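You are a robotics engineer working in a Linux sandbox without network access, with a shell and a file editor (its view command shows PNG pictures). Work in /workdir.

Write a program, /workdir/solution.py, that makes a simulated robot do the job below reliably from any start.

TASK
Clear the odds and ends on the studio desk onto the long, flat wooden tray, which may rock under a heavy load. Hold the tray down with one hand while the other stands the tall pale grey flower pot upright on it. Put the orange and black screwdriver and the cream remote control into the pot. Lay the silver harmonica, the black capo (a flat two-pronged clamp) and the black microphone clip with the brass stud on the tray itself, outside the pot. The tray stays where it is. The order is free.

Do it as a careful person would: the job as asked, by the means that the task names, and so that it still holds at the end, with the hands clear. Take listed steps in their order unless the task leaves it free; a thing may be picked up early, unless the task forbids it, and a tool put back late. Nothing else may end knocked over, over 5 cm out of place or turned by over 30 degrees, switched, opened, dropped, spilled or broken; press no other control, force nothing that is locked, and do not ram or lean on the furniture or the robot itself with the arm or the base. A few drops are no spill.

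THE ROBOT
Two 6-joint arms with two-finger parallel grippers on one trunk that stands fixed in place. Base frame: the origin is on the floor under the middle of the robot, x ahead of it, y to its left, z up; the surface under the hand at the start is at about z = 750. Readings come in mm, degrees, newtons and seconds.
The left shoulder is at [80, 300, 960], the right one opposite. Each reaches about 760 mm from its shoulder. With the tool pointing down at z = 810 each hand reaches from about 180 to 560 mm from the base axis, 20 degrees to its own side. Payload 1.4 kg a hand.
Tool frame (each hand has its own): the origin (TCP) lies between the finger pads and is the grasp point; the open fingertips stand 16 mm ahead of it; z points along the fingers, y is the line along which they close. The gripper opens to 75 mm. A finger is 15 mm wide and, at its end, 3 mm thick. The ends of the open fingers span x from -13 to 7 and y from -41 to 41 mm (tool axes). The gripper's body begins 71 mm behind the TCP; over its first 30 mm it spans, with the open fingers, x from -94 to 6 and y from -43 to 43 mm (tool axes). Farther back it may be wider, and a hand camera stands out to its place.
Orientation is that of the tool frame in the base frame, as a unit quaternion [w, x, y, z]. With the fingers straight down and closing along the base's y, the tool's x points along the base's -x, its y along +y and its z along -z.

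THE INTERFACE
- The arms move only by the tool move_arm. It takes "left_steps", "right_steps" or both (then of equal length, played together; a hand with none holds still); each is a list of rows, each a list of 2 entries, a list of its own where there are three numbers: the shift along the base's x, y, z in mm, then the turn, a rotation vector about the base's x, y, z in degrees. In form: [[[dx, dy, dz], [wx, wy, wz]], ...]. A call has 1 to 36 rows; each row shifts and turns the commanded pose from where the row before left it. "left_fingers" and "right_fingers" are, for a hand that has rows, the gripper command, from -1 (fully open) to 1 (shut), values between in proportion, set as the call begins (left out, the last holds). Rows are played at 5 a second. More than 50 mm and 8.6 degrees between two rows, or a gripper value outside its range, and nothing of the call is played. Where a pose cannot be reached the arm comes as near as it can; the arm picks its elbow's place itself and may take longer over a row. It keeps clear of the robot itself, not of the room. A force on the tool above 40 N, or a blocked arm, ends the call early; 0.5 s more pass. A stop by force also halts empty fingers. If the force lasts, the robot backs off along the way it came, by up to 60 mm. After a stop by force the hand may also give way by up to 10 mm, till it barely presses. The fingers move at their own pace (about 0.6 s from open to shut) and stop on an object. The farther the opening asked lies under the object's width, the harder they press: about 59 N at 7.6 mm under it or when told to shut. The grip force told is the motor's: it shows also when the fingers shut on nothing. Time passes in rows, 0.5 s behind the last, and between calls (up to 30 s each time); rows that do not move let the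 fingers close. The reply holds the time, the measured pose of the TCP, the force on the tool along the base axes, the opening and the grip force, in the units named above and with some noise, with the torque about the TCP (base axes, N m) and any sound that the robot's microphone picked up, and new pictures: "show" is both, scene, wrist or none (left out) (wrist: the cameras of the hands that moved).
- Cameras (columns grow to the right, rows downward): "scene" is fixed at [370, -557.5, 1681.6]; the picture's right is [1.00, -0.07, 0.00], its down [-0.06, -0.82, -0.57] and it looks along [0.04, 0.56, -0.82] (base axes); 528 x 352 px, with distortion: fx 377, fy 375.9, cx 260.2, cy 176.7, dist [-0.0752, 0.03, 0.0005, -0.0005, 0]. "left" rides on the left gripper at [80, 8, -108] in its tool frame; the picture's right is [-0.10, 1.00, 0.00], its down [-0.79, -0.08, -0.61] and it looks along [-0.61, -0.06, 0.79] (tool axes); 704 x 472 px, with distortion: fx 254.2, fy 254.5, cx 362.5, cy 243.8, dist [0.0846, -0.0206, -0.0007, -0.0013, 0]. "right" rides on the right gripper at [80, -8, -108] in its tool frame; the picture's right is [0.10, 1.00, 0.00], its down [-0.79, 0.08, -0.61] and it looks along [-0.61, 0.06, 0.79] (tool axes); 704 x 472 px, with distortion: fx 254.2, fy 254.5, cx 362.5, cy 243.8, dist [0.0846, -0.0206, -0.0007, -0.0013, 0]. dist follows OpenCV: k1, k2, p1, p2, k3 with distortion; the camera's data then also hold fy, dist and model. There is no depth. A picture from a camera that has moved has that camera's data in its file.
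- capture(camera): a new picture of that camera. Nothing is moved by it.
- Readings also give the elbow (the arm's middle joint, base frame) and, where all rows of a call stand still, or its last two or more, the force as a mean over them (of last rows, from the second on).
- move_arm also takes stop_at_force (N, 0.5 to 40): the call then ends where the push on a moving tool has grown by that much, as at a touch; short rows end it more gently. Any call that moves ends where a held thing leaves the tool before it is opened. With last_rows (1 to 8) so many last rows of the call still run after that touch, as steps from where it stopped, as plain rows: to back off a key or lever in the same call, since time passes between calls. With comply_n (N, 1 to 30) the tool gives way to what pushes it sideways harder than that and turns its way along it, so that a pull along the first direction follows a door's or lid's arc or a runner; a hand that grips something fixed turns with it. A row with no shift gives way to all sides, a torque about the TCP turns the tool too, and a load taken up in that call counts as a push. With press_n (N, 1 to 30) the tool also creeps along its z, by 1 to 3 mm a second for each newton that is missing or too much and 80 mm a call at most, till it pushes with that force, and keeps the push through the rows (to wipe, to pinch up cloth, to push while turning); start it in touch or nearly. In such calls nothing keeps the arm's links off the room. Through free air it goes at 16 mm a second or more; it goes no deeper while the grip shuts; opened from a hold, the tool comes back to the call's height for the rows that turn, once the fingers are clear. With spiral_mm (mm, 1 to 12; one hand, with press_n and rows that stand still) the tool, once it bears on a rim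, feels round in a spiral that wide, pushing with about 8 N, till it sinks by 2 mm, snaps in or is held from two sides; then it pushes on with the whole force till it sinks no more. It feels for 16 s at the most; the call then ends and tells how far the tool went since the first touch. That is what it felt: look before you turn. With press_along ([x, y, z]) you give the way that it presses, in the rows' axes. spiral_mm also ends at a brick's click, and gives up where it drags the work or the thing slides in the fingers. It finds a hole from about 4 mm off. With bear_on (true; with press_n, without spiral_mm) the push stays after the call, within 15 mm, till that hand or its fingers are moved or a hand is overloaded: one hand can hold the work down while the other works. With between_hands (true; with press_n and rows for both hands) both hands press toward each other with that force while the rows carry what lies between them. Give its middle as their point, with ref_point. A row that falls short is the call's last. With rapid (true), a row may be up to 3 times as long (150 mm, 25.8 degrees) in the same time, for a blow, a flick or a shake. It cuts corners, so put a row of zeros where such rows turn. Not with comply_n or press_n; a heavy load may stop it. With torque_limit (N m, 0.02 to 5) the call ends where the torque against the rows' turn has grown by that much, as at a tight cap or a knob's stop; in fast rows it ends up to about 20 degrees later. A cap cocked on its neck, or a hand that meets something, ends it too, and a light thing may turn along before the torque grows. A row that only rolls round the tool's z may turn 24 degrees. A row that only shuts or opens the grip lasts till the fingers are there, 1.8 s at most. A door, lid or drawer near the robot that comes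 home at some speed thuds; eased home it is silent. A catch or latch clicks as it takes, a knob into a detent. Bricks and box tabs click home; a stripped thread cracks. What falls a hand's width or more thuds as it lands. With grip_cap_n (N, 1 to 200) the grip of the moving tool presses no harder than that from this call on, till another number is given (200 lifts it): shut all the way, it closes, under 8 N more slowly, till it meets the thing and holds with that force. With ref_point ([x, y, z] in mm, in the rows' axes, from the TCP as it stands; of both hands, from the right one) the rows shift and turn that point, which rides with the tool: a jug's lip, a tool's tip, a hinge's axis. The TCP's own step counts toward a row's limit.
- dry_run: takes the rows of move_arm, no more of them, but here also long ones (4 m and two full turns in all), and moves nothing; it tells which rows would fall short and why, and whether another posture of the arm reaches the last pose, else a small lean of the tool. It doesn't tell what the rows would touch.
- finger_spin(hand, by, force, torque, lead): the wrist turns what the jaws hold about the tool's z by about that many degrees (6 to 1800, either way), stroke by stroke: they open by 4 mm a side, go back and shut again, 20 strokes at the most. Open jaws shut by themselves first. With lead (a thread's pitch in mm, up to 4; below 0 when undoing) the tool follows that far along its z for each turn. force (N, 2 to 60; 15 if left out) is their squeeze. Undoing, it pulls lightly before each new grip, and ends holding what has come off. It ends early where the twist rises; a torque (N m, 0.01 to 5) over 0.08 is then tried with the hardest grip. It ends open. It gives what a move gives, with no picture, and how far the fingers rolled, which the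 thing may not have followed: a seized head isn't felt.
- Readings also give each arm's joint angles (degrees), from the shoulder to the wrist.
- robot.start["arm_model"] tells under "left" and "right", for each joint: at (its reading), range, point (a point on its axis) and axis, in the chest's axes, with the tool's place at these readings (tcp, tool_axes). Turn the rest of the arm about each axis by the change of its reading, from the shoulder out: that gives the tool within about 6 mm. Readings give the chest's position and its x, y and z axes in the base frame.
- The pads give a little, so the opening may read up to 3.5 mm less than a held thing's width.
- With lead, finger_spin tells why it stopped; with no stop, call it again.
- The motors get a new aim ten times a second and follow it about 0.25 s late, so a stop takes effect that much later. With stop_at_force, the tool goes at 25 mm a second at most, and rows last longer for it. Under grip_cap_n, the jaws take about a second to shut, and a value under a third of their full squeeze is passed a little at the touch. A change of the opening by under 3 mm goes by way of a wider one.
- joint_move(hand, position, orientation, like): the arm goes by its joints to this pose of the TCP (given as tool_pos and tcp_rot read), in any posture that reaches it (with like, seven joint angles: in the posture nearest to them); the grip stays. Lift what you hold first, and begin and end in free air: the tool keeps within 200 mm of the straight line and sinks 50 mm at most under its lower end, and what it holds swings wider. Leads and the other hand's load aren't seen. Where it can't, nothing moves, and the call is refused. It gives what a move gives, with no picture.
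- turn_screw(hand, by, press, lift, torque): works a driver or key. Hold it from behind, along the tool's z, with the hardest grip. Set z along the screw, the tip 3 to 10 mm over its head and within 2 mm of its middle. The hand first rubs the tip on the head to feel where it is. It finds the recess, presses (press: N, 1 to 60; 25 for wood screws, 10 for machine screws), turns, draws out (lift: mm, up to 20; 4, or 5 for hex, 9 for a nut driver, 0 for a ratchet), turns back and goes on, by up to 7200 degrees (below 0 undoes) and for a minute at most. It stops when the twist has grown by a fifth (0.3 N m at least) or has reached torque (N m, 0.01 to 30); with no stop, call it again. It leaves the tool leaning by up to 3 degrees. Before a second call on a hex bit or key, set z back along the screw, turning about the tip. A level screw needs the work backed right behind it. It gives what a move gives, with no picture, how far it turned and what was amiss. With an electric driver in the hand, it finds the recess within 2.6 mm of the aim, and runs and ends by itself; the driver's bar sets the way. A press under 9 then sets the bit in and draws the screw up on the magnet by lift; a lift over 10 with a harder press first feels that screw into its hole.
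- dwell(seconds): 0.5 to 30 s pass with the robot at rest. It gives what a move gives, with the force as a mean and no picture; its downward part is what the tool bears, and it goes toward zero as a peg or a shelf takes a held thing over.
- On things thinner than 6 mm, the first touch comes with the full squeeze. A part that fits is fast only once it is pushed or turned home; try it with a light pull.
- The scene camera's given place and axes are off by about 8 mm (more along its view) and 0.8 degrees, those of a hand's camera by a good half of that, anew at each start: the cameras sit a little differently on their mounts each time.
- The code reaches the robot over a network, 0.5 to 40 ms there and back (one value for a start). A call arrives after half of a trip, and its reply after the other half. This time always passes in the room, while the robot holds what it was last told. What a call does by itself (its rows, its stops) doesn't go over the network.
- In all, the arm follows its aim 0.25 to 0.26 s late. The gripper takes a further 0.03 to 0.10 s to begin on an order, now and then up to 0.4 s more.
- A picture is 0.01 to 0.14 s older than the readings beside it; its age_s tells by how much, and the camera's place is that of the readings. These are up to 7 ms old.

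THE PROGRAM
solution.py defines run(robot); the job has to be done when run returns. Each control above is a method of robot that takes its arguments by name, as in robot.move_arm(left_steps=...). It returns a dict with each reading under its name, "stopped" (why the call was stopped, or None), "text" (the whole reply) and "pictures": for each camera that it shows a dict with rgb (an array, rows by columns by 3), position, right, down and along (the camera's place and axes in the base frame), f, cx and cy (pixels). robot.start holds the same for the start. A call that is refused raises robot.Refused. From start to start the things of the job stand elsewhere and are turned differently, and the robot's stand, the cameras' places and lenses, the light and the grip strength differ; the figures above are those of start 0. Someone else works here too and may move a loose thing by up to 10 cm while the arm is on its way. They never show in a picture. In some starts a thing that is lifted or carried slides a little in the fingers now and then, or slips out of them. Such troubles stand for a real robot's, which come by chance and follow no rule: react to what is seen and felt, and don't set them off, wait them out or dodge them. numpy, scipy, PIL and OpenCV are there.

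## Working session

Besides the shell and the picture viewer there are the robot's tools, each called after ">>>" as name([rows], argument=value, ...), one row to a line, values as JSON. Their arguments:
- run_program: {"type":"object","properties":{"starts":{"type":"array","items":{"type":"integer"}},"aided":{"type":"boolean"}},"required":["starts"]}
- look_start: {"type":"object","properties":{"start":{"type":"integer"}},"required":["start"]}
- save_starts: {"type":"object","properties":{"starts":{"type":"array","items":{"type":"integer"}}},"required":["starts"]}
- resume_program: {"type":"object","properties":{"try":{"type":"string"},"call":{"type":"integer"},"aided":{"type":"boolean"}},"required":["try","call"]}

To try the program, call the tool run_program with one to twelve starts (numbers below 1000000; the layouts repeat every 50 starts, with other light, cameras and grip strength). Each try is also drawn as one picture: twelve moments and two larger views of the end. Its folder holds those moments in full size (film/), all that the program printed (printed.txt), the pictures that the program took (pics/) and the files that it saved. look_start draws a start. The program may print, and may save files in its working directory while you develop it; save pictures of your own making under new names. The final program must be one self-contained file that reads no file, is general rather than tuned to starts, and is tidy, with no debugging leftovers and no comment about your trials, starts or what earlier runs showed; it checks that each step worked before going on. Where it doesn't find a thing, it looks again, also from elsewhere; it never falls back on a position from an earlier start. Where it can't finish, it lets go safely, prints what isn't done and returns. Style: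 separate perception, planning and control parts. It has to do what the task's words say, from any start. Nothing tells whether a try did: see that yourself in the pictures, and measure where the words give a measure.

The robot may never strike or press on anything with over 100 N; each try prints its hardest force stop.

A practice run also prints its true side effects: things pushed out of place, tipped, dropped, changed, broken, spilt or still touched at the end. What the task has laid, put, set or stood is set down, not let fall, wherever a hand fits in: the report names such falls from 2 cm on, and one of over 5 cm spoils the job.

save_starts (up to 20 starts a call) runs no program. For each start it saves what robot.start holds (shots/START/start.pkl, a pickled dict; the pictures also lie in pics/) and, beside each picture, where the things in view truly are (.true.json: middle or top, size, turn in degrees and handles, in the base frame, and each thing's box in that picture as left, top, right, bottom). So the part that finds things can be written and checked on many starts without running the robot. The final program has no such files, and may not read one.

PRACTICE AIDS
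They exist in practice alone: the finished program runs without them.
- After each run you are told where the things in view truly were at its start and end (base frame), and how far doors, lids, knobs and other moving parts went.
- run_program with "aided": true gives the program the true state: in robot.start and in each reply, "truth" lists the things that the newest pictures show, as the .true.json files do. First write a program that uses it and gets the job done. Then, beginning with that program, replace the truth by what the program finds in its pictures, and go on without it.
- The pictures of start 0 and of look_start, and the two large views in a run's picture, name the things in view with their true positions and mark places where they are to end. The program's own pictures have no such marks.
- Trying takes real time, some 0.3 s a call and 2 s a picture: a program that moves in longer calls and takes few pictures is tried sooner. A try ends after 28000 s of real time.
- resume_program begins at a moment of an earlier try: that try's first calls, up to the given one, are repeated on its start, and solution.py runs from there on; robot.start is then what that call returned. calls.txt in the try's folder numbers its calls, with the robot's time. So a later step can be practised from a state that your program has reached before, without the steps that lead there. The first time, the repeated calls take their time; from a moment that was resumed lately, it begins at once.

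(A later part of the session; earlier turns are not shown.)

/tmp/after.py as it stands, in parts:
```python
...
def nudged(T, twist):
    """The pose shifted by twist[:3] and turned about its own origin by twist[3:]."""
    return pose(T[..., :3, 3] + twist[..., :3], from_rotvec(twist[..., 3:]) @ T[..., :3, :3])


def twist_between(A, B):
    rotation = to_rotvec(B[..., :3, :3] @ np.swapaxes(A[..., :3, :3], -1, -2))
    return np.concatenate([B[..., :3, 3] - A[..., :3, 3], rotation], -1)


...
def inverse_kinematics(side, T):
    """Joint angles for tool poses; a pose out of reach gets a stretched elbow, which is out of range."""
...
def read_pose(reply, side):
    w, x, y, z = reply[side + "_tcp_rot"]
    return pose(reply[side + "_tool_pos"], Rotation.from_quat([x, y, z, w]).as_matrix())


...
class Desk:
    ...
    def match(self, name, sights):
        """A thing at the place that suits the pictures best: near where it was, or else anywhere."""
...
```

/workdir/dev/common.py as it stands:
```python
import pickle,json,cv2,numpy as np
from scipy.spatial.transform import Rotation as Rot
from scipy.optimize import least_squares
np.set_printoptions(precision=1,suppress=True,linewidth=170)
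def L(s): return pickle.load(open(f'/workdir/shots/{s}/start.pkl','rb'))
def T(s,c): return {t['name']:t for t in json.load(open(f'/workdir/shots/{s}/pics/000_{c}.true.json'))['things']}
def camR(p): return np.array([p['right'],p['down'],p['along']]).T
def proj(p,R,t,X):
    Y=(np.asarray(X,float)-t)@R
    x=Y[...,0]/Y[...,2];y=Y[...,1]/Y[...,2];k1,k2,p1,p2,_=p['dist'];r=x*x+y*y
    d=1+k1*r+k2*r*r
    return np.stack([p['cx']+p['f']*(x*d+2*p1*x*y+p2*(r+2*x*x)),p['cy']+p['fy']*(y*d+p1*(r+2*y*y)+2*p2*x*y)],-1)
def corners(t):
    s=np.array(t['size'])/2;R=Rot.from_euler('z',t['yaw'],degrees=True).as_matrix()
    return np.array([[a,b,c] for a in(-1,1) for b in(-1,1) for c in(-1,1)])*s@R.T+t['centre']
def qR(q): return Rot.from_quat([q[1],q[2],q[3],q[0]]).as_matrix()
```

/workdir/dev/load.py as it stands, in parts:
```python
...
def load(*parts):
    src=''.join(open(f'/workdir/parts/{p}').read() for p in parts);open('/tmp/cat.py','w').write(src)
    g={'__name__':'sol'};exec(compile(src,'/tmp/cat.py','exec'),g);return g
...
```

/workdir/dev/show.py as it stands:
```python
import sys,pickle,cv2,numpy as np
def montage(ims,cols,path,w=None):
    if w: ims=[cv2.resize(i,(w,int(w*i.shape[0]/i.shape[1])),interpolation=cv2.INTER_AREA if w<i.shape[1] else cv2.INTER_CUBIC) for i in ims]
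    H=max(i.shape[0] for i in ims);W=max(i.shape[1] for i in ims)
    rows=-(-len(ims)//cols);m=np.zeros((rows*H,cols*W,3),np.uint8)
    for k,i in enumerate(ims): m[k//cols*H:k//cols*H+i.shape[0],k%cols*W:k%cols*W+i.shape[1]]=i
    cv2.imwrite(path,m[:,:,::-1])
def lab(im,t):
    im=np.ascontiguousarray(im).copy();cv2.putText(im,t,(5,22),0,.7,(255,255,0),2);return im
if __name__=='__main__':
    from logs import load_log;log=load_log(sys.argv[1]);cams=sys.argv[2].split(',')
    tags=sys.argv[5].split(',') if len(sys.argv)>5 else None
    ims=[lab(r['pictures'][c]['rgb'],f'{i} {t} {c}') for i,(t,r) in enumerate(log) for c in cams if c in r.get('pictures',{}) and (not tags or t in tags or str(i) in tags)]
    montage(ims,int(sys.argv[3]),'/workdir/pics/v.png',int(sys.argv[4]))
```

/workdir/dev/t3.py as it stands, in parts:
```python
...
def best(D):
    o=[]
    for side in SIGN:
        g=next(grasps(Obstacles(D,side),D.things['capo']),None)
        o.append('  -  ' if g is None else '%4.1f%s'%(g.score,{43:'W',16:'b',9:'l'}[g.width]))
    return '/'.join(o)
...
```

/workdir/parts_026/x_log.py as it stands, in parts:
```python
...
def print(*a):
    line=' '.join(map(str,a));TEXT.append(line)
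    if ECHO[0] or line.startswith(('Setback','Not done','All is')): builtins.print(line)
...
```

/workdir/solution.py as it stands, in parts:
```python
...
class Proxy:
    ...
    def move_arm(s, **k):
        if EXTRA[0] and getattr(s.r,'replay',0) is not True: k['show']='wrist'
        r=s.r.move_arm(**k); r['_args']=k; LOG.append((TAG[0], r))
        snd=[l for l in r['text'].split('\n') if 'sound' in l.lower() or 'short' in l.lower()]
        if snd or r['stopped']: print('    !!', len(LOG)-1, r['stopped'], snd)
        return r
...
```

View /workdir/runs/028_start131/film.png

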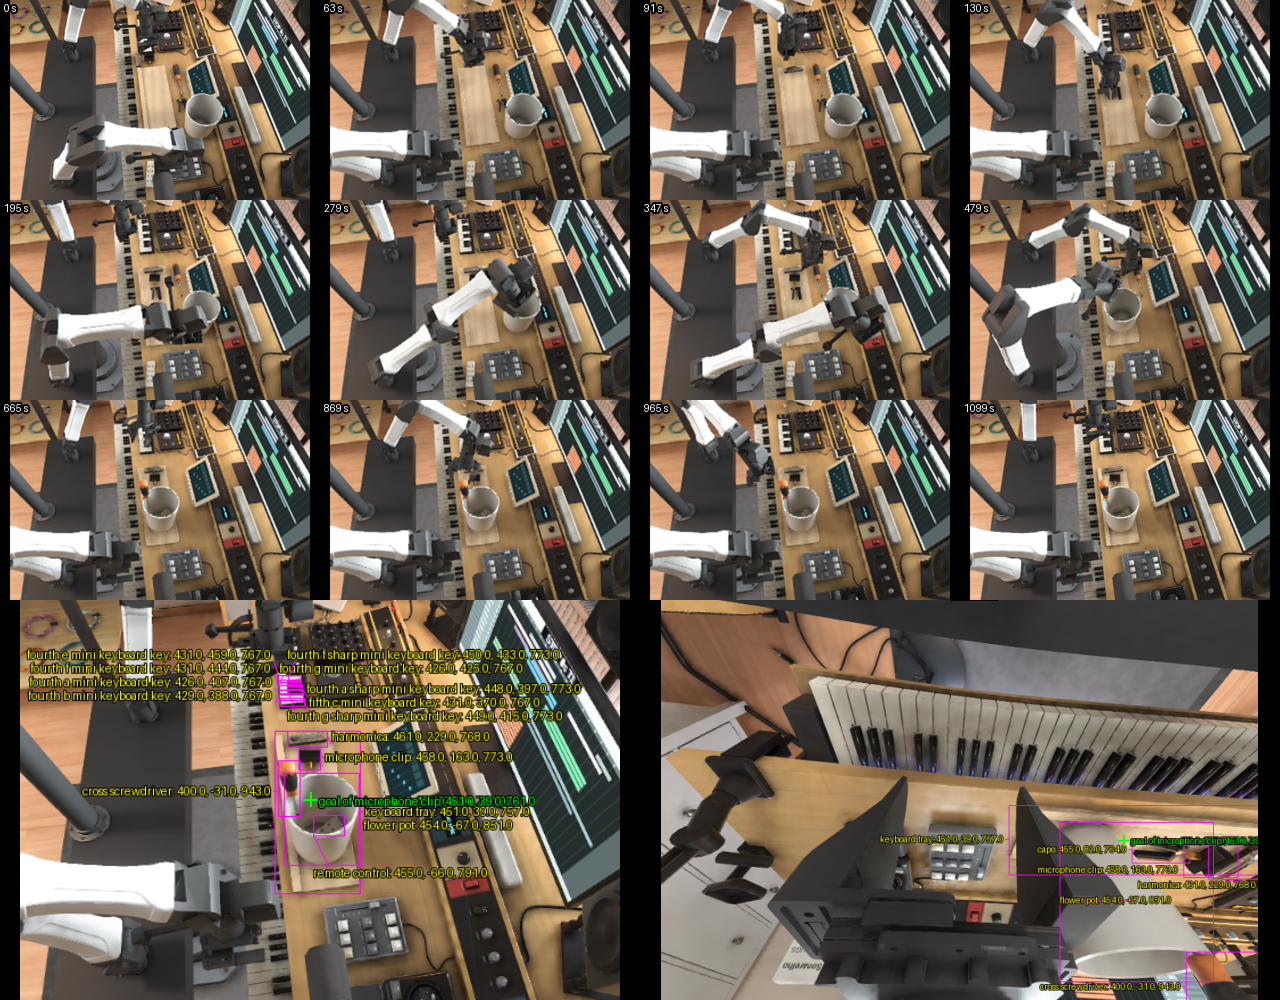

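```bash
cd /workdir; cat parts/f_control.py
```

```text
# =============================================================================
# Control: moving a soft arm along planned poses, and feeling for contact
# =============================================================================

PLAY = np.array([0.22, 0.6, 0.4, 0.27, 0.27, 0.25])  # degrees by which friction makes each joint trail its command
STIFFNESS = np.array([80.0, 80, 80, 10, 10, 10])  # N m per radian
WEIGHT = {"pot": 6.0, "screwdriver": 1.0, "remote": 0.4, "harmonica": 0.6, "capo": 0.4, "clip": 0.4}  # N
FAST, STEADY, SLOW, CREEP = 32.0, 20.0, 11.0, 3.5  # mm per row
STILL = [[0, 0, 0], [0, 0, 0]]


class Setback(Exception):
    """A step did not work out."""


class Arm:
    """Commands run ahead of the wanted joint angles by the friction's play, the load's sag and a learnt bias."""

    def __init__(self, robot, side):
        self.robot, self.side, self.calibration = robot, side, None
        self.read(robot.start)
        self.command, self.bias, self.free_bias, self.held = self.reading, np.zeros(6), np.zeros(6), None

    def read(self, reply):
        self.reply, self.reading, self.width = reply, read_pose(reply, self.side), reply[self.side + "_width"]
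        self.q = inverse_kinematics(self.side, self.reading)

    @property
    def pose(self):
        return nudged(self.reading, self.calibration.error(self.side, self.q))

    def sag(self, q):
        if self.held is None:
            return np.zeros(np.shape(q))
        T, points, axes = arm_chain(self.side, q)
        levers = apply(T, [self.held.load.mean(0)]) - points
        return np.degrees((np.cross(levers, -WEIGHT[self.held.thing.name] * UP) * axes).sum(-1) / 1000 / STIFFNESS)

    def lag(self):
        return inverse_kinematics(self.side, self.command) - self.q + self.sag(self.q) - self.bias

    def send(self, rows, opening=None, **options):
        if opening is not None:
            options[self.side + "_fingers"] = float(np.clip(1 - 2 * opening / OPEN, -1, 1))
        try:
            self.read(self.robot.move_arm(**{self.side + "_steps": rows}, **options))
        except self.robot.Refused as refusal:
            raise Setback(str(refusal)) from refusal
        if self.reply["stopped"]:
            self.command = self.reading
            raise Setback(self.reply["stopped"])

    def follow(self, joints, speeds, opening=None, touching=False, show=None):
        """Goes straight in joint space through the given joint readings, at a speed for each stretch."""
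        path, pace = [self.q], [speeds[0]]
        for goal, speed in zip(joints, speeds):
            count = int(2 * abs(goal - path[-1]).max()) + 1
            path, pace = path + list(np.linspace(path[-1], goal, count + 1)[1:]), pace + [speed] * count
        play = [np.clip(self.lag(), -PLAY, PLAY)]
        for step in np.diff(path, axis=0):
            play.append(np.clip(play[-1] + 8 * step, -PLAY, PLAY))
        commands = np.add(path, play) - self.sag(path) + self.bias
        commands = np.vstack([inverse_kinematics(self.side, self.command), commands])
        T = forward_kinematics(self.side, commands)
        twists, pace = twist_between(T[:-1], T[1:]), np.array(pace)
        shifts, turns = np.linalg.norm(twists[:, :3], axis=1), np.linalg.norm(twists[:, 3:], axis=1)
        times = np.r_[0, np.cumsum(np.maximum(shifts / pace, turns / np.minimum(6, pace / 3)) + 1e-9)]
        ticks = np.linspace(0, times[-1], int(times[-1]) + 2)[1:]
        commands = np.stack([np.interp(ticks, times, column) for column in commands.T], 1)
        T = np.concatenate([self.command[None], forward_kinematics(self.side, commands)])
        rows = twist_between(T[:-1], T[1:]).reshape(-1, 2, 3).tolist() + [STILL]
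        for first in range(0, len(rows), 36):
            shown = show if show and first + 36 >= len(rows) else "none"
            self.send(rows[first:first + 36], opening if first == 0 else None, show=shown)
        self.command = T[-1]
        if not touching:
            self.bias = self.bias + self.lag() - np.clip(self.lag(), -PLAY, PLAY)

    def move(self, poses, speed, **options):
        self.follow(self.calibration.joints(self.side, poses), [speed] * len(poses), **options)

    def line(self, goal, speed, **options):
        self.move(straight_line(self.pose, goal)[1:], speed, **options)

    def rise(self, height, obstacles, **options):
        """Goes straight up, gently at first, as far as the joints and what is overhead allow."""
        poses = shifted(self.pose, np.linspace(0, height, 9)[:, None] * UP)
        joints, headroom = self.calibration.joints(self.side, poses), obstacles.headroom(poses)
        able = (joint_margin(joints) > -2) & (headroom > min(headroom[0] - 1, 0))
        last = max(1, np.cumprod(able[1:]).sum())
        self.follow(joints[1:1 + last], [2 * CREEP] + [SLOW] * 7, **options)
        return poses[last]

    def touch_down(self, goal, beyond=7.0, limit=20.0):
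        """Lowers the tool until it is held up; tells how far above goal that is."""
        self.line(shifted(goal, 12 * UP), SLOW, touching=True)
        while True:
            self.line(shifted(goal, -beyond * UP), CREEP, touching=True)
            height = self.pose[2, 3] - goal[2, 3]
            if height + beyond > 3.5:
                return height
            beyond += 6
            if beyond > limit:
                raise Setback("nothing was felt where the surface should be")

    def is_blocked(self, goal):
        """Whether something has kept the tool from a goal below it; mere friction yields to a little more push."""
        before = self.pose
        miss = (before - goal)[:3, 3]
        if miss[2] > 10:
            self.line(shifted(goal, -7 * UP), 2 * CREEP, touching=True)
            return (before - self.pose)[2, 3] < 4
        return np.linalg.norm(miss[:2]) > 14

    def sink(self):
        """Lowers the tool step by step until something holds it up."""
        for _ in range(30):
            goal = shifted(self.pose, -16 * UP)
            self.line(goal, SLOW, touching=True)
            if self.is_blocked(goal):
                return

    def grip(self, grasp):
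        """Shuts the fingers, with no more push on the ground than keeps the lower one down on it."""
        if grasp.thing.name != "pot":
            sink = 1.5 + abs(grasp.pose[2, 1]) * (grasp.opening - grasp.width) / 2
            push = self.reply[self.side + "_ft_force"][2]
            self.line(shifted(self.pose, -sink * 10 / max(push, 10) * UP), CREEP, touching=True)
        self.send([STILL] * 5, opening=0)
        if not max(3, 0.55 * grasp.width) < self.width < grasp.width + 8:
            raise Setback("the fingers did not shut on the " + grasp.thing.name)
        self.held, self.free_bias = grasp, self.bias

    def holds(self):
        return self.held is not None and self.width > max(2.5, 0.4 * self.held.width)

    def check_hold(self):
        if not self.holds():
            raise Setback("the " + self.held.thing.name + " slipped out")

    def relax(self):
        """Takes the tension out of the arm once the load rests on something, so that the hand stays where it is."""
        if self.held is not None and self.held.thing.name == "pot":
            self.bias = self.free_bias
        self.held = None
        self.follow([self.q], [2 * CREEP], touching=True)

    def let_go(self, opening):
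        self.held = None
        self.send([STILL] * 4, opening=opening)

    def bear_down(self, force):
        self.send([STILL] * 5, press_n=force, press_along=[0, 0, -1], bear_on=True)
        if not self.reply.get(self.side + "_still pressing with"):
            raise Setback("the " + self.side + " hand does not bear down")

    def lift_off(self, obstacles):
        """Bearing down has lowered the command; by how much shows when the hand is lifted."""
        goal = self.rise(HOVER, obstacles, touching=True)
        self.command = shifted(self.command, (self.pose - goal)[2, 3] * UP)
        self.rise(20, obstacles)
```

```bash
cd /workdir; awk '/plan pot/{f=1} f{print} /find pot \[ 608.9/{exit}' runs/028_start131/debug.txt | sed 's/  */ /g'; echo ......; awk '/plan screwdriver/{f=1} f{print} /pic 208/{exit}' runs/028_start131/debug.txt | sed 's/  */ /g'; cat dev/logs.py; sed -n 50,70p runs/028_start131/calls.txt | cut -c1-200
```

```text
plan pot (-110, 14) right 1.9 w9 o52 skew0 [586 -56 915 y25 l42 t0] 1.3s
 50 hold_tray l t141 [502 189 838 y0 l0 t0] e [-0.3 0. 4.1 -0.4 -0.2 -0. ] w 0.2 b [ 0 2 -3 4 -1 1]
 51 hold_tray l t143 [499 188 785 y0 l0 t0] e [-2.7 -1.1 -0.7 -0. 0.4 -0.2] w 0.2 b [ 0 2 -3 4 -1 1]
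 52 hold_tray l t145 [500 190 774 y0 l0 t0] e [-1.9 0.9 7.1 -0. 0.5 0.2] w 0.2 b [ 0 2 -3 4 -1 1]
 touch 0.1
 54 approach r t150 [592 -61 976 y24 l42 t0] e [ 5.4 -4.7 2.2 -0.1 -0.7 -0.5] w 52.0 b [ 0 0 0 -3 -1 -2]
 find pot [ 618.1 -119.2 0. ] q0.77 v0 pic 54 own [0. 0. 0. 0. 0. 0.]
 55 pick_up r t153 [589 -57 949 y25 l41 t0] e [ 0.3 -0.7 -3.7 -0.1 0.3 0.1] w 52.0 b [ 1 0 0 -3 -1 -1]
 56 pick_up r t155 [589 -56 914 y25 l42 t0] e [ 0. 0.6 -0.4 -0. -0.1 0. ] w 52.0 b [ 1 0 0 -3 -1 -1]
 grip 9.5 of 9
 !! 58 stopped in row 17 (right hand): the arm was blocked; the commanded pose is now the measured one []
Setback: stopped in row 17 (right hand): the arm was blocked; the commanded pose is now the measured one
 59 recover r t164 [595 -56 995 y25 l42 t0] e [20.5 3.7 24.5 1.2 -6.2 -0. ] w 9.2 b [ 1 0 17 46 -10 10]
 60 recover r t166 [589 -56 957 y25 l41 t0] e [ 0.9 -0.2 -3. -1.1 0.3 0.5] w 9.2 b [ 1 -8 28 35 -10 19]
 61 set_down r t168 [589 -58 928 y24 l42 t0] e [ 1. -1.8 1.6 -0.3 -0.4 -0.3] w 9.2 b [ 1 -8 28 35 -10 19]
 62 set_down r t170 [588 -57 924 y24 l43 t-1] e [-0.9 -0.5 17.2 -0.5 -1.8 -0.8] w 9.2 b [ 1 -8 28 35 -10 19]
 touch 9.7
 63 set_down r t171 [587 -57 924 y24 l43 t-1] e [-0.7 -0.7 0.1 -0.1 -0.1 -0.1] w 9.2 b [ 1 0 0 -3 -1 -1]
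 65 set_down r t175 [621 -49 1033 y23 l55 t-4] e [17.8 3.1 37.5 1.3 -7.4 -0.1] w 45.3 b [ 1 6 16 41 -13 13]
 66 release_tray l t178 [497 190 810 y0 l-1 t0] e [ -2.4 0.1 -22.6 -0.1 0.6 0.1] w 0.2 b [ 0 2 -3 4 -1 1]
 67 release_tray l t179 [495 191 828 y0 l-1 t0] e [-2.8 0.3 -2.2 -0. 0.8 -0. ] w 0.2 b [ 0 -1 -4 4 0 1]
 68 park l t182 [310 331 904 y0 l4 t0] e [0. 2. 4.6 0.2 0.2 0. ] w 0.2 b [ 0 -1 6 -8 0 1]
 69 seek r t188 [603 -160 1095 y-103 l-24 t22] e [40.4 8.8 40.3 -3.4 -3.4 -1. ] w 75.3 b [ -17 -167 399 -132 -59 13]
 find pot [ 642.5 -102.4 0. ] q0.57 v0 pic 69 own [ 0. -0.7 0.1 -0.1 0. 0.1]
 70 seek r t191 [453 -162 1004 y-105 l-14 t-5] e [-80. -10.4 -51.7 -1.9 15.6 -0.2] w 75.3 b [ -17 -100 215 -175 -55 13]
 find pot [ 564.9 -105.3 0. ] q0.44 v0 pic 70 own [ 0.4 -0.6 -0. -0.1 -0.1 0. ]
 71 seek r t195 [516 -186 1066 y-104 l-27 t21] e [-9.4 0.9 10.9 -0.8 -2.6 -0.6] w 75.3 b [ -23 -71 187 -157 -69 8]
 find pot [ 608.9 -106.1 0. ] q0.80 v0 pic 71 own [-2.7 -0.4 0.2 -0.1 0.3 0.1]
......
plan screwdriver (-110, 14) left 2.8 w32 o58 skew0 [576 222 769 y88 l-24 t-4] 6.3s
 194 park r t557 [236 -300 921 y0 l5 t0] e [ 1.5 -0.6 1.8 0.4 -0. 0.1] w 75.0 b [ 2 -3 6 -1 3 -1]
 195 approach l t561 [580 227 834 y88 l-24 t-4] e [ 3.3 5.1 4.9 -0.1 -0.7 0.1] w 58.1 b [ -1 5 49 -56 -7 4]
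 find screwdriver [576.1 142.7 269.1] q0.79 v0 pic 195 own [-0.9 1.7 -0.8 0.1 -0.2 -0.1]
 196 pick_up l t563 [572 216 803 y89 l-24 t-3] e [-3.4 0.1 -4. -0.2 0.5 -0. ] w 58.1 b [ -1 8 41 -54 -6 5]
 197 pick_up l t564 [575 216 784 y89 l-24 t-4] e [-0.3 -0.1 2.6 -0.1 -0.1 -0.1] w 58.1 b [ -1 8 41 -54 -6 5]
 198 pick_up l t566 [574 215 768 y89 l-24 t-4] e [-1.6 -1.7 6.2 -0.2 -0.4 0. ] w 58.1 b [ -1 8 41 -54 -6 5]
 touch -0.8
 199 pick_up l t568 [574 214 769 y89 l-24 t-5] e [-0.3 -0.2 3. -0. -0.7 0.1] w 58.1 b [ -1 8 41 -54 -6 5]
 grip 32.3 of 32
 201 pick_up l t572 [572 215 810 y89 l-24 t-4] e [-0.4 0.7 -2.1 -0.3 0.3 0.2] w 32.3 b [ -1 5 41 -54 -4 5]
 !! 202 None ["left hand out of reach, approached as far as the arm can: row 33 (row 33: the arm can't take that pose from this posture; short by 19.0 mm and 4.0 degrees)"]
 202 transfer l t584 [472 -37 1156 y-86 l63 t2] e [33.5 24.4 5.6 1.1 0.7 7.6] w 32.4 b [ 35 -69 216 -126 -37 -33]
 203 lower_into_pot l t587 [419 -45 1095 y-93 l64 t1] e [-19.2 15.9 -27.6 0.5 1.5 0.3] w 32.4 b [ 35 -69 216 -126 -37 -33]
 204 lower_into_pot l t589 [398 -28 1067 y-93 l64 t3] e [-20.4 16.6 -28.4 -0.3 -1.9 -0.2] w 32.4 b [ 35 -69 216 -126 -37 -33]
 206 lower_into_pot l t594 [370 -4 1090 y-93 l64 t0] e [-25. 21.7 -35.8 0.4 1.3 0.1] w 48.0 b [ 42 15 34 -50 -33 -28]
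 207 park l t599 [333 337 901 y-2 l4 t2] e [23.4 7.3 1.7 2.9 0.9 -2.4] w 48.0 b [ 32 -40 98 -59 -57 -12]
 208 look_into_pot r t603 [462 -112 991 y-88 l-22 t0] e [-0.4 -1.9 -0.6 -0.5 0.1 0.3] w 75.0 b [ 3 -3 6 -3 -2 4]
 find pot [450. -64.8 0. ] q0.65 v0 pic 208 own [-0.1 0. -0.3 -0. -0. 0. ]
import pickle,glob,json,cv2,numpy as np
def load_log(run):
    if not run.startswith(('runs','/')): run=glob.glob('/workdir/runs/%s_*'%run)[0]
    log=pickle.load(open(run+'/log.pkl','rb'))
    for side in('left','right'):
        files=sorted(glob.glob(run+'/pics/*_%s.png'%side))
        for _,r in log:
            p=r.get('pictures',{}).get(side)
            if p is not None and 'rgb' not in p:
                f=files.pop(0);p['rgb']=np.ascontiguousarray(cv2.imread(f)[:,:,::-1])
    return log
50 140.8 s move_arm
51 142.8 s move_arm
52 144.9 s move_arm
53 146.4 s move_arm
54 150.2 s move_arm
55 153.3 s move_arm
56 155.1 s move_arm
57 156.8 s move_arm
58 161.3 s move_arm
59 164.5 s move_arm
60 166.3 s move_arm
61 167.6 s move_arm
62 170.3 s move_arm
63 171.3 s move_arm
64 172.8 s move_arm
65 175.4 s move_arm
66 178.0 s move_arm
67 179.3 s move_arm
68 182.1 s move_arm
69 187.5 s move_arm
70 190.7 s move_arm
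```

```bash
cd /workdir; cat parts/a_geom.py
```

```text
"""Clears the odds and ends on the studio desk onto the tray, with two arms and their hand cameras.

The parts, in order: geometry, perception (pictures, calibration, things, the desk's plan), planning (grasps,
places, free ways), control (one soft arm), and the job, which checks each step and recovers from setbacks.
"""

import copy
import itertools
from collections import namedtuple

import cv2
import numpy as np
from scipy.ndimage import gaussian_filter1d
from scipy.sparse.csgraph import dijkstra
from scipy.spatial.transform import Rotation

# =============================================================================
# Geometry: poses are 4 x 4 matrices in the base frame, in mm and degrees
# =============================================================================

DESK = 750.0
SIGN = {"left": 1, "right": -1}
OTHER = {"left": "right", "right": "left"}
JOINT_LOW = np.array([-140.0, -80, 30, -84, 8, -114])
JOINT_HIGH = np.array([165.0, 110, 168, 84, 172, 114])
UPPER_ARM, FOREARM, FOREARM_BEND = 264.0, np.hypot(60, 245), np.arctan2(60, 245)
WRIST_LINK, WRIST_TO_TCP = 74.0, np.array([44.0, 0, 166.2])
UP = np.array([0.0, 0, 1])


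def turn(axis, degrees):
    """Rotation matrices about the x (0), y (1) or z (2) axis."""
    a = np.radians(np.asarray(degrees, float))
    i, j = (axis + 1) % 3, (axis + 2) % 3
    R = np.zeros(a.shape + (3, 3))
    R[..., axis, axis] = 1
    R[..., i, i] = R[..., j, j] = np.cos(a)
    R[..., j, i], R[..., i, j] = np.sin(a), -np.sin(a)
    return R


def from_rotvec(degrees):
    degrees = np.array(degrees, float)
    return Rotation.from_rotvec(degrees.reshape(-1, 3), degrees=True).as_matrix().reshape(degrees.shape + (3,))


def to_rotvec(R):
    return Rotation.from_matrix(R.reshape(-1, 3, 3)).as_rotvec(degrees=True).reshape(R.shape[:-1])


def pose(position, R=np.eye(3)):
    position = np.asarray(position, float)
    T = np.zeros(np.broadcast_shapes(position.shape[:-1], R.shape[:-2]) + (4, 4))
    T[..., :3, :3], T[..., :3, 3], T[..., 3, 3] = R, position, 1
    return T


def apply(T, points):
    return np.asarray(points, float) @ np.swapaxes(T[..., :3, :3], -1, -2) + T[..., None, :3, 3]


def shifted(T, by):
    return pose(T[..., :3, 3] + by, T[..., :3, :3])


def nudged(T, twist):
    """The pose shifted by twist[:3] and turned about its own origin by twist[3:]."""
    return pose(T[..., :3, 3] + twist[..., :3], from_rotvec(twist[..., 3:]) @ T[..., :3, :3])


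def twist_between(A, B):
    rotation = to_rotvec(B[..., :3, :3] @ np.swapaxes(A[..., :3, :3], -1, -2))
    return np.concatenate([B[..., :3, 3] - A[..., :3, 3], rotation], -1)


def tool_axes(yaw, lean=0.0, tilt=0.0):
    """Fingers down, leant about their closing line, tilted across it and turned about the vertical."""
    return turn(2, yaw) @ turn(0, tilt) @ turn(1, -np.asarray(lean, float)) @ np.diag([-1.0, 1, -1])


def inverse_kinematics(side, T):
    """Joint angles for tool poses; a pose out of reach gets a stretched elbow, which is out of range."""
    s, R = SIGN[side], T[..., :3, :3]
    wrist = T[..., :3, 3] - R @ WRIST_TO_TCP - [60, 300 * s, 960]
    swing = np.degrees(np.arctan2(wrist[..., 1], wrist[..., 0]))
    R = turn(2, -swing) @ R
    pitch = np.arctan2(R[..., 0, 2], R[..., 2, 2]) % (2 * np.pi)
    out = np.hypot(wrist[..., 0], wrist[..., 1]) - 20 - WRIST_LINK * np.sin(pitch)
    up = wrist[..., 2] - WRIST_LINK * np.cos(pitch)
    bend = np.arccos(np.clip((out ** 2 + up ** 2 - UPPER_ARM ** 2 - FOREARM ** 2) / (2 * UPPER_ARM * FOREARM), -1, 1))
    shoulder = np.arctan2(out, up) - np.arctan2(FOREARM * np.sin(bend), UPPER_ARM + FOREARM * np.cos(bend))
    elbow = bend + FOREARM_BEND
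    return np.degrees(np.stack([-s * np.radians(swing), shoulder, elbow, pitch - shoulder - elbow,
                                np.pi / 2 + s * np.arcsin(np.clip(R[..., 1, 2], -1, 1)),
                                -s * np.arctan2(R[..., 1, 0], R[..., 1, 1])], -1))


def joint_margin(q):
    return np.minimum(q - JOINT_LOW, JOINT_HIGH - q).min(-1)


def arm_chain(side, q):
    """The tool's pose, and a point and the direction of each joint's axis."""
    s, q = SIGN[side], np.asarray(q, float)
    base = turn(2, -s * q[..., 0])
    upper = base @ turn(1, q[..., 1])
    fore = upper @ turn(1, q[..., 2])
    link = fore @ turn(1, q[..., 3])
    hand = link @ turn(0, s * (90 - q[..., 4]))
    tool = hand @ turn(2, -s * q[..., 5])
    foot = np.broadcast_to([60.0, 300 * s, 960], q.shape[:-1] + (3,))
    shoulder = foot + base[..., 0] * 20
    elbow = shoulder + upper[..., 2] * UPPER_ARM
    flex = elbow + fore @ [-60.0, 0, 245]
    wrist = flex + link[..., 2] * WRIST_LINK
    points = np.stack([foot, shoulder, elbow, flex, wrist, wrist], -2)
    level = base[..., 1]
    axes = np.stack([-s * base[..., 2], level, level, level, -s * link[..., 0], -s * tool[..., 2]], -2)
    return pose(wrist + tool @ WRIST_TO_TCP, tool), points, axes


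def forward_kinematics(side, q):
    return arm_chain(side, q)[0]


def straight_line(A, B, step=10.0):
    """Poses from A to B, both included, at most step mm and half as many degrees apart."""
    twist = twist_between(A, B)
    n = int(max(np.linalg.norm(twist[:3]), 2 * np.linalg.norm(twist[3:])) / step) + 1
    return nudged(A, np.linspace(0, 1, n + 1)[:, None] * twist)
```

```bash
cd /workdir/dev; export OMP_NUM_THREADS=1 OPENBLAS_NUM_THREADS=1; cat load.py | head -20; python - <<'E'
import pickle,numpy as np
np.set_printoptions(precision=1,suppress=True,linewidth=200)
L=pickle.load(open('/workdir/runs/028_start131/log.pkl','rb'))
for i in (56,57,58,59,60):
    t,r=L[i];a=r['_args'];s=np.array(a['right_steps']).reshape(-1,6)
    print(i,t,len(s),'sum',s.sum(0),{k:v for k,v in a.items() if 'steps' not in k})
    if i==58: print(s)
    print('   ',r['right_tool_pos'],r['right_joint angles'],r['right_ft_force'],r['right_wrist_torque'],r['right_width'])
print(L[58][1]['text'])
E
grep -A3 "grip .* of 9$" ../runs/02[56]_*/debug.txt | grep "pick_up r" | sed 's/  */ /g' | head -30
```

```text
import sys,pickle,glob,time,os
sys.path[:0]=['/workdir/dev']
from show import montage,lab
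def load(*parts):
    src=''.join(open(f'/workdir/parts/{p}').read() for p in parts);open('/tmp/cat.py','w').write(src)
    g={'__name__':'sol'};exec(compile(src,'/tmp/cat.py','exec'),g);return g
def allparts(): return sorted(p for p in os.listdir('/workdir/parts') if p[0]!='x' and p.endswith('.py'))
globals().update({k:v for k,v in load(*allparts()).items() if not k.startswith('__')})
from common import T as TRUTH
np.set_printoptions(precision=1,suppress=True,linewidth=170)
def getlog(path): return pickle.load(open(path+'/log.pkl','rb'))
def truth_of(path): return TRUTH(int(path.rstrip('/').split('start')[-1])%50,'scene')
def views_of(path): 
    o=[]
    for t,r in getlog(path):
        for s in SIGN:
            if s in r.get('pictures',{}) and 'time_s' in r: v=View(r,s);v.tag=t;o.append(v)
    return o
SURVEYS=sorted(glob.glob('/workdir/runs/011_*'))
56 pick_up 6 sum [ -0.9  -0.5 -44.5  -0.5   0.5  -0.4] {'show': 'none'}
    [584.9, -46.6, 931.9] [26.2, 38.7, 0.0, 74.3, 19.1, 90.6, -2.9] [0.7, 0.0, 2.7] [-0.06, 0.07, 0.02] 52.0
57 pick_up 5 sum [0 0 0 0 0 0] {'right_fingers': 1.0}
    [587.7, -49.3, 933.4] [26.0, 38.6, 0.0, 74.3, 18.7, 91.2, -3.4] [3.0, 0.0, 2.0] [-0.39, 0.2, -0.02] 9.5
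58 pick_up 17 sum [ 26.5  -1.9 115.5   1.9 -12.1  -0.3] {'show': 'none'}
[[ 3.2  0.5  5.8  0.2 -1.2  0. ]
 [ 3.1  0.5  5.9  0.1 -1.2  0. ]
 [ 3.1  0.4  5.9  0.1 -1.2  0. ]
 [ 3.   0.4  6.   0.1 -1.2 -0. ]
 [ 2.9  0.4  6.1  0.1 -1.2 -0. ]
 [ 2.8  0.3  6.2  0.1 -1.2 -0. ]
 [ 2.7  0.3  6.2  0.1 -1.2 -0. ]
 [ 2.7  0.2  6.3  0.1 -1.2 -0. ]
 [ 2.2  0.3  6.4  0.2 -1.  -0. ]
 [ 1.1  0.4  6.6  0.3 -0.6 -0. ]
 [ 0.7  0.2  6.7  0.3 -0.6 -0. ]
 [-0.3 -0.4  6.7  0.2 -0.4 -0. ]
 [-0.2 -1.1  9.2 -0.  -0.1 -0. ]
 [-0.2 -1.4 10.5 -0.1 -0.  -0.1]
 [-0.2 -1.5 10.5 -0.1 -0.  -0.1]
 [-0.1 -1.6 10.5 -0.1  0.1 -0.1]
 [ 0.   0.   0.   0.   0.   0. ]]
    [571.3, -50.5, 943.9] [26.0, 39.5, 0.0, 67.2, 31.0, 89.3, -3.0] [0.8, 0.2, -2.0] [0.19, 0.15, -0.04] 9.3
59 recover 13 sum [21.6  2.1 87.9  1.5 -8.6  0.2] {'show': 'none'}
    [592.6, -46.9, 1013.4] [25.8, 40.2, 0.0, 53.6, 37.6, 90.3, -4.3] [-8.8, -4.1, -10.6] [0.44, 0.01, 0.03] 9.2
60 recover 6 sum [ -6.5   1.4 -23.9   1.   -0.5  -1. ] {'show': 'none'}
    [586.4, -47.5, 974.3] [26.1, 38.8, 0.0, 64.0, 30.1, 90.8, -3.8] [8.6, 2.9, -4.9] [0.39, 0.16, 0.13] 9.2
time_s: 161.3
left_tool_pos: [501.8, 189.6, 772.6]
left_tcp_rot: [-0.006, -0.011, 1.0, -0.005]
left_ft_force: [-0.6, 0.1, 9.3]
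left_still pressing with: 8
left_wrist_torque: [0.01, 0.03, -0.03]
left_width: 0.2
left_grasp_force: 38.3
left_joint angles: [12.4, 63.7, 0.0, 55.0, 61.9, 89.2, 13.7]
left_elbow: [311.8, 246.4, 1074.1]
right_tool_pos: [571.3, -50.5, 943.9]
right_tcp_rot: [0.353, -0.236, 0.902, 0.078]
right_ft_force: [0.8, 0.2, -2.0]
right_wrist_torque: [0.19, 0.15, -0.04]
right_width: 9.3
right_grasp_force: 51.6
right_joint angles: [26.0, 39.5, 0.0, 67.2, 31.0, 89.3, -3.0]
right_elbow: [231.0, -218.4, 1163.7]
right joints allow a turn about the tool's z of: [120.0, -110.0]
chest position: [0.1, -0.1, 959.9]
chest axes: [[1.0, 0.0, 0.0001], [0.0, 1.0, 0.0001], [-0.0001, -0.0001, 1.0]]
stops so far: 1
stopped in row 17 (right hand): the arm was blocked; the commanded pose is now the measured one
../runs/025_start102/debug.txt- 58 pick_up r t175 [542 -61 955 y24 l42 t-1] e [ 3.2 1.2 -6.9 -0.3 -0.3 -0. ] w 9.0 b [ 2 -8 -6 8 -3 1]
../runs/025_start103/debug.txt- 43 pick_up r t138 [561 -65 813 y77 l13 t-16] e [ 1.2 -1. -1.3 0.2 0.3 -0. ] w 8.4 b [-1 -6 -3 1 -4 -2]
../runs/025_start103/debug.txt- 60 pick_up r t182 [596 -108 951 y19 l40 t-1] e [-0.8 -2.2 -9.2 -0.7 0.9 -0.1] w 9.0 b [ 1 -5 -5 -1 -1 -1]
../runs/025_start104/debug.txt- 60 pick_up r t185 [643 -58 960 y24 l48 t-1] e [-1.4 -0.8 1.2 -0. -0.4 -0. ] w 9.7 b [ 3 6 -18 10 2 3]
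../runs/025_start104/debug.txt- 80 pick_up r t243 [498 11 960 y35 l42 t-1] e [-0.4 -1. -8.5 -0.3 0.4 0.1] w 9.5 b [ 0 -6 -9 4 2 1]
../runs/025_start105/debug.txt- 45 pick_up r t161 [561 -64 817 y78 l11 t-16] e [ 0.7 -1.9 -1.4 -0.2 0.3 0.1] w 8.0 b [ 0 -5 -1 0 0 -3]
../runs/025_start105/debug.txt- 62 pick_up r t205 [592 -112 953 y19 l41 t-1] e [-0.5 -1.6 -7.4 -0.6 0.8 0.3] w 9.0 b [ 1 -8 -1 -4 0 -2]
../runs/025_start107/debug.txt- 45 pick_up r t161 [552 -121 807 y78 l-1 t-15] e [-3.1 -1.8 -8.2 -0.8 0.7 0.1] w 8.4 b [ 0 -8 4 -3 -2 1]
../runs/025_start107/debug.txt- 62 pick_up r t205 [638 -298 996 y0 l48 t3] e [17.3 3.2 34. 1.9 -6.2 0.2] w 0.0 b [ -1 1 13 34 16 -13]
../runs/025_start107/debug.txt- 80 pick_up r t252 [606 -198 954 y10 l42 t-1] e [ 0.8 0.8 -7.7 0. 0.7 0. ] w 7.3 b [ 2 -11 -1 0 2 1]
../runs/025_start108/debug.txt- 43 pick_up r t138 [564 -125 812 y79 l6 t-13] e [ 0.9 -1.8 -2. -0.1 -0.1 -0.2] w 8.1 b [ -2 -1 -10 5 0 -1]
../runs/025_start108/debug.txt- 60 pick_up r t181 [598 -157 959 y14 l41 t0] e [-3.1 -3.3 -6.4 -0.4 0.6 -0. ] w 7.8 b [ -1 -7 -20 7 -1 0]
../runs/025_start109/debug.txt- 61 pick_up r t194 [570 -239 951 y4 l41 t1] e [-0.8 -1.1 -7.8 0.2 0.6 -0.2] w 9.0 b [-1 -6 -3 -1 2 1]
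../runs/025_start111/debug.txt- 43 pick_up r t134 [610 -69 817 y78 l11 t-24] e [ 0.1 -0.8 -4.3 -0.4 0.5 -0. ] w 7.9 b [ 1 -12 4 -1 3 0]
../runs/025_start111/debug.txt- 60 pick_up r t178 [668 -233 961 y5 l48 t1] e [-0.9 0.1 -1.4 0.2 0.2 -0. ] w 9.9 b [ 0 -3 -4 0 2 0]
../runs/025_start112/debug.txt- 44 pick_up r t150 [605 -70 806 y77 l17 t-19] e [ -1.1 -2.8 -12.7 -0.5 0.8 -0.1] w 7.8 b [ 0 -4 -2 2 1 0]
../runs/025_start112/debug.txt- 61 pick_up r t194 [670 -240 961 y4 l48 t0] e [-0.2 0.2 -4.1 0. 0.2 0.1] w 9.8 b [ 0 -5 -13 6 1 2]
../runs/025_start87/debug.txt- 45 pick_up r t154 [556 -64 808 y77 l11 t-15] e [-0.9 -2.5 -7. -0.4 0.5 -0. ] w 8.1 b [-2 -3 -3 1 0 -2]
../runs/025_start87/debug.txt- 62 pick_up r t198 [598 -105 960 y19 l42 t-1] e [ 3.3 0. -1.9 -0.1 -0.3 -0. ] w 9.1 b [ 0 -2 -9 7 -1 1]
../runs/025_start95/debug.txt- 60 pick_up r t193 [541 -59 953 y24 l42 t-1] e [ 1.2 0.3 -8.1 -0.4 0.3 0.2] w 9.2 b [ 2 -5 -6 0 0 1]
../runs/025_start99/debug.txt- 45 pick_up r t155 [611 -65 819 y76 l12 t-25] e [ 0.2 -2.5 -1.6 -0.1 0. -0.2] w 7.8 b [ 0 -6 -4 3 1 1]
../runs/025_start99/debug.txt- 62 pick_up r t199 [675 -236 959 y5 l48 t0] e [ 0.1 -0.3 -3.1 0.4 -0. 0. ] w 9.5 b [ 0 -2 -9 6 0 -2]
../runs/026_start113/debug.txt- 71 pick_up r t212 [617 -288 951 y0 l41 t0] e [ -2.8 0.2 -10.7 -0. 1.1 -0.2] w 9.2 b [ 0 -2 -10 -4 5 -2]
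../runs/026_start114/debug.txt- 43 pick_up r t135 [542 -126 804 y79 l4 t-10] e [-1.8 -1.3 -8.1 -0.3 0.9 0. ] w 7.8 b [ 0 -7 0 1 0 -1]
../runs/026_start114/debug.txt- 60 pick_up r t180 [598 -154 948 y15 l41 t0] e [ -1.7 -0.1 -10.4 -0. 0.7 0.4] w 8.5 b [ 2 -5 -10 5 0 1]
../runs/026_start115/debug.txt- 71 pick_up r t212 [593 -108 947 y19 l41 t0] e [ 0.2 -0.7 -10.3 -0.3 0.8 -0.1] w 9.3 b [-1 -8 -3 -3 1 0]
../runs/026_start118/debug.txt- 76 pick_up r t235 [523 -92 958 y25 l42 t0] e [ 0.6 -1.1 -3.7 -0.2 0.2 0.3] w 9.1 b [ 0 -7 3 -5 2 2]
../runs/026_start119/debug.txt- 58 pick_up r t173 [514 -91 953 y25 l41 t0] e [-0.4 -0.4 -7.9 -0.2 0.9 0.1] w 8.7 b [ 0 -8 -3 -5 0 -1]
../runs/026_start120/debug.txt- 58 pick_up r t171 [638 -188 955 y9 l41 t0] e [-1. -0.6 -4.3 -0. 0.4 -0. ] w 8.7 b [ 2 -1 -9 1 1 0]
../runs/026_start121/debug.txt- 43 pick_up r t135 [603 -65 810 y78 l18 t-16] e [ 0.9 0.2 -4.5 -0.1 0.1 -0.1] w 8.2 b [ -1 -2 -11 3 -1 -1]
```

```bash
cd /workdir; grep -H '!!' runs/02[2-6]_*/debug.txt | sed 's/runs\///; s/\/debug.txt: */ /; s/out of reach, approached as far as the arm can//; s/; the commanded pose is now the measured one//' | cut -c1-170; python - <<'E'
import re,glob,numpy as np
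np.set_printoptions(precision=1,suppress=True,linewidth=200)
rows=[]
for f in sorted(glob.glob('/workdir/runs/02[3-6]_*/debug.txt')):
    mx=0
    for l in open(f):
        m=re.match(r'\s+(\d+) (\w*) ([lr]) t\d+ \[.*?\] e \[(.*?)\] w (\S+) b \[(.*?)\]',l)
        if m: rows.append((f.split('/')[-2],int(m[1]),m[2],m[3],np.array(m[4].split(),float),np.array(m[6].split(),float)/10))
B=np.array([r[5] for r in rows]);print(len(B));print(np.percentile(abs(B),[50,90,99,99.9,100],axis=0))
for tag in sorted({r[2] for r in rows}):
    E=np.array([r[4] for r in rows if r[2]==tag]);print(tag,len(E),np.percentile(np.linalg.norm(E[:,:3],axis=1),[50,90,99,100]),np.percentile(np.linalg.norm(E[:,3:],axis=1),[50,90,99,100]))
for r in rows:
    if r[2] in('transfer','approach','park','look_into_pot','seek','') and np.linalg.norm(r[4][:3])>13: print(*r)
E
```

```text
022_start53 !! 102 stopped in row 2 (left hand): the held thing left the tool []
022_start65 !! 86 stopped in row 8 (right hand): the held thing left the tool []
022_start67 !! 14 stopped in row 1 (left hand): the force on the tool passed its limit at 40 N (the readings are from after the stop) []
023_start76 !! 15 stopped in row 1 (left hand): the held thing left the tool []
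023_start82 !! 49 stopped in row 9 (right hand): the held thing left the tool []
023_start85 !! 109 None ["left hand : row 1 (row 1: the arm can't take that pose from this posture; short by 0.0 mm and 3.0 degrees)"]
024_start101 !! 16 stopped in row 1 (left hand): the held thing left the tool []
024_start178 !! 78 stopped in row 8 (right hand): the held thing left the tool []
024_start87 !! 46 stopped in row 2 (right hand): the held thing left the tool []
024_start87 !! 92 stopped in row 8 (right hand): the held thing left the tool []
024_start88 !! 29 stopped in row 8 (left hand): the held thing left the tool []
024_start88 !! 41 stopped in row 9 (left hand): the held thing left the tool []
024_start95 !! 31 stopped in row 11 (left hand): the held thing left the tool []
025_start107 !! 63 stopped in row 2 (right hand): the held thing left the tool []
025_start95 !! 100 None ["left hand : row 1 (row 1: the arm can't take that pose from this posture; short by 0.0 mm and 4.0 degrees)"]
026_start115 !! 42 stopped in row 9 (left hand): the held thing left the tool []
026_start118 !! 58 stopped in row 16 (right hand): the held thing left the tool []
026_start123 !! 43 stopped in row 12 (left hand): the held thing left the tool []
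026_start123 !! 102 stopped in row 9 (left hand): the held thing left the tool []
4362
[[0.1 0.3 0.3 0.3 0.1 0.1]
 [0.2 0.8 1.1 0.9 0.3 0.4]
 [0.4 1.4 2.8 2.2 0.6 0.7]
 [1.1 2.2 5.7 3.3 1.1 1.3]
 [1.5 2.7 7.1 7.2 2.2 3.5]]
 37 [3.6 6.9 8.1 8.3] [0.6 0.9 1.8 2.1]
__init__ 72 [2.2 3.4 4.5 4.6] [0.3 0.5 0.8 1. ]
approach 320 [ 3.3  7.4 10.9 11.6] [0.5 0.9 1.5 2.2]
hold_tray 147 [ 5.1  8.9 11.9 13.9] [0.4 0.9 1.7 2.2]
look_into_pot 145 [2.4 4.1 6.6 8.1] [0.5 0.8 1.2 1.7]
lower_into_pot 462 [ 3.  12.6 20.8 24.7] [0.5 1.5 3.4 4.1]
park 354 [ 3.2  5.6 10.4 22.8] [0.6 1.  1.9 4.2]
pick_up 1369 [ 3.1  8.5 11.5 38.3] [0.3 0.8 1.4 6.5]
recover 36 [1.7 3.6 4.7 5.1] [0.3 0.8 1.1 1.1]
release_tray 98 [13.1 23.8 27.7 28.2] [0.5 0.8 1.  1.4]
seek 100 [3.  6.1 8.9 9.8] [0.5 1.  1.3 1.6]
set_down 740 [ 2.5 10.1 17.2 25.6] [0.4 0.9 1.9 2.5]
survey 204 [2.3 3.8 5.9 7.5] [0.3 0.6 0.7 1. ]
transfer 278 [ 3.   6.6 10.4 13.5] [0.5 1.  1.4 1.8]
023_start85 111 park l [-4.  -0.6 15.  -1.3  1.   3.4] [ 0.5 -0.7  0.2  1.   0.3 -2.4]
024_start99 96 transfer l [-0.4  0.5 13.5 -0.8 -1.1  0.1] [ 0.1 -0.8  3.4 -2.2  0.1 -0.2]
025_start95 102 park l [ 5.3  1.3 22.1 -2.4  1.4  3.2] [ 1.4  1.1 -0.6  0.9  1.6 -1.6]
```

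```bash
cd /workdir/dev; export OMP_NUM_THREADS=1 OPENBLAS_NUM_THREADS=1; cat > lags.py <<'E'
from load import *
out=[]
for run in sorted(glob.glob('/workdir/runs/02[3-8]_*/log.pkl')):
    L=pickle.load(open(run,'rb'));side='right'
    cmd=read_pose(L[0][1],side);best=[]
    for i,(t,r) in enumerate(L[1:],1):
        a=r['_args']
        if side+'_steps' not in a: continue
        for row in np.array(a[side+'_steps'],float).reshape(-1,6): cmd=nudged(cmd,row)
        e=twist_between(read_pose(r,side),cmd);dq=inverse_kinematics(side,cmd)-inverse_kinematics(side,read_pose(r,side))
        if r['stopped']: 
            if 'blocked' in r['stopped']: print('BLOCK',run,i,e,dq)
            cmd=read_pose(r,side);continue
        if 5<r[side+'_width']<13 and np.linalg.norm(e[3:])>5: best.append((np.linalg.norm(e[:3]),np.linalg.norm(e[3:]),i,t,dq))
    if best: out.append((max(best,key=lambda b:b[0]),run.split('/')[-2]))
out.sort(key=lambda o:-o[0][0])
for b,r in out[:14]+out[-4:]: print(r,'%.1f mm %.1f deg'%b[:2],*b[2:])
L=pickle.load(open('/workdir/runs/028_start131/log.pkl','rb'));print([k for k in L[202][1]])
E
python lags.py
```

```text
BLOCK /workdir/runs/028_start131/log.pkl 58 [ 38.7   3.7  96.4   3.5 -16.8  -1.2] [-0.1 -4.5 -4.  -8.2  3.5 -2.6]
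025_start112 75.1 mm 11.4 deg 61 pick_up [-0.2 -3.1 -3.5 -4.5 -1.4  1.7]
024_start92 70.9 mm 10.8 deg 60 pick_up [ 0.  -3.4 -3.3 -3.9  1.9 -1.2]
024_start90 69.7 mm 10.8 deg 60 pick_up [-0.1 -3.5 -2.9 -4.2  1.9 -1.4]
024_start178 69.3 mm 10.7 deg 61 pick_up [ 0.1 -3.4 -3.  -4.2  1.5 -1.4]
026_start115 68.7 mm 10.7 deg 71 pick_up [-0.1 -3.8 -2.3 -4.4  2.  -1.7]
026_start122 68.3 mm 10.4 deg 58 pick_up [-0.2 -3.2 -3.1 -4.   1.6 -1.3]
026_start114 67.9 mm 10.5 deg 60 pick_up [ 0.2 -3.5 -3.  -3.8  1.8 -1.2]
025_start108 67.8 mm 10.2 deg 60 pick_up [-0.1 -3.  -4.  -3.   1.3 -1.4]
023_start76 67.7 mm 10.1 deg 78 pick_up [ 0.  -3.9 -3.  -3.   1.5 -1.3]
024_start105 67.7 mm 10.7 deg 62 pick_up [-0.  -3.9 -2.3 -4.5  1.6 -1.5]
025_start102 67.6 mm 10.4 deg 58 pick_up [-0.1 -3.6 -2.7 -4.   1.4 -1.5]
023_start83 67.5 mm 10.4 deg 66 pick_up [-0.2 -3.2 -3.4 -3.5  1.6 -1.6]
023_start74 67.1 mm 10.5 deg 66 pick_up [ 0.  -3.2 -3.  -4.1  1.9 -1.3]
023_start82 67.0 mm 10.5 deg 79 pick_up [ 0.  -3.9 -2.1 -4.4  1.2 -1.5]
026_start121 56.9 mm 10.3 deg 61 transfer [ 0.3 -3.  -1.9 -5.2 -2.   1.2]
026_start120 55.6 mm 9.3 deg 58 pick_up [ 0.  -2.  -2.9 -4.1 -1.4  1.3]
024_start88 55.5 mm 8.6 deg 84 pick_up [ 0.1 -1.9 -3.8 -2.6  1.7 -1.1]
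024_start99 55.4 mm 9.9 deg 63 pick_up [-0.2 -2.2 -2.3 -4.8  0.8 -1.6]
['stopped', 'text', 'time_s', 'left_tool_pos', 'left_tcp_rot', 'left_ft_force', 'left_wrist_torque', 'left_width', 'left_grasp_force', 'left_joint angles', 'left_elbow', 'left hand out of reach, approached as far as the arm can', 'right_tool_pos', 'right_tcp_rot', 'right_ft_force', 'right_wrist_torque', 'right_width', 'right_grasp_force', 'right_joint angles', 'right_elbow', "left joints allow a turn about the tool's z of", 'chest position', 'chest axes', 'stops so far', 'pictures', '_args']
```

```bash
cd /workdir; python - <<'E'
import pickle,numpy as np
L=pickle.load(open('/workdir/runs/028_start131/log.pkl','rb'))
rows=np.round(L[58][1]['_args']['right_steps'],3).tolist()
open('solution.py','w').write(f'''
import numpy as np
ROWS={rows}
def show(t,r): print(t,r['time_s'],r['right_tool_pos'],r['right_joint angles'],r['right_ft_force'],r['right_width'],r['stopped'])
def run(robot):
    show('start',robot.start)
    R=np.array(ROWS);Z=[[0,0,0],[0,0,0]]
    def down(a,b): show('down',robot.move_arm(right_steps=(-R[a:b][::-1]).tolist()+[Z]))
    for a,b in((0,4),(4,8),(8,12),(12,14),(14,16)):
        r=robot.move_arm(right_steps=ROWS[a:b]+[Z]);show((a,b),r)
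        if r['stopped']: return
    show('still',robot.move_arm(right_steps=[Z]*10,show='scene'))
    down(0,16)
    r=robot.move_arm(right_steps=ROWS);show('all',r)
    if r['stopped']: return
    down(0,16)
''')
E
```

```text
(no output)
```

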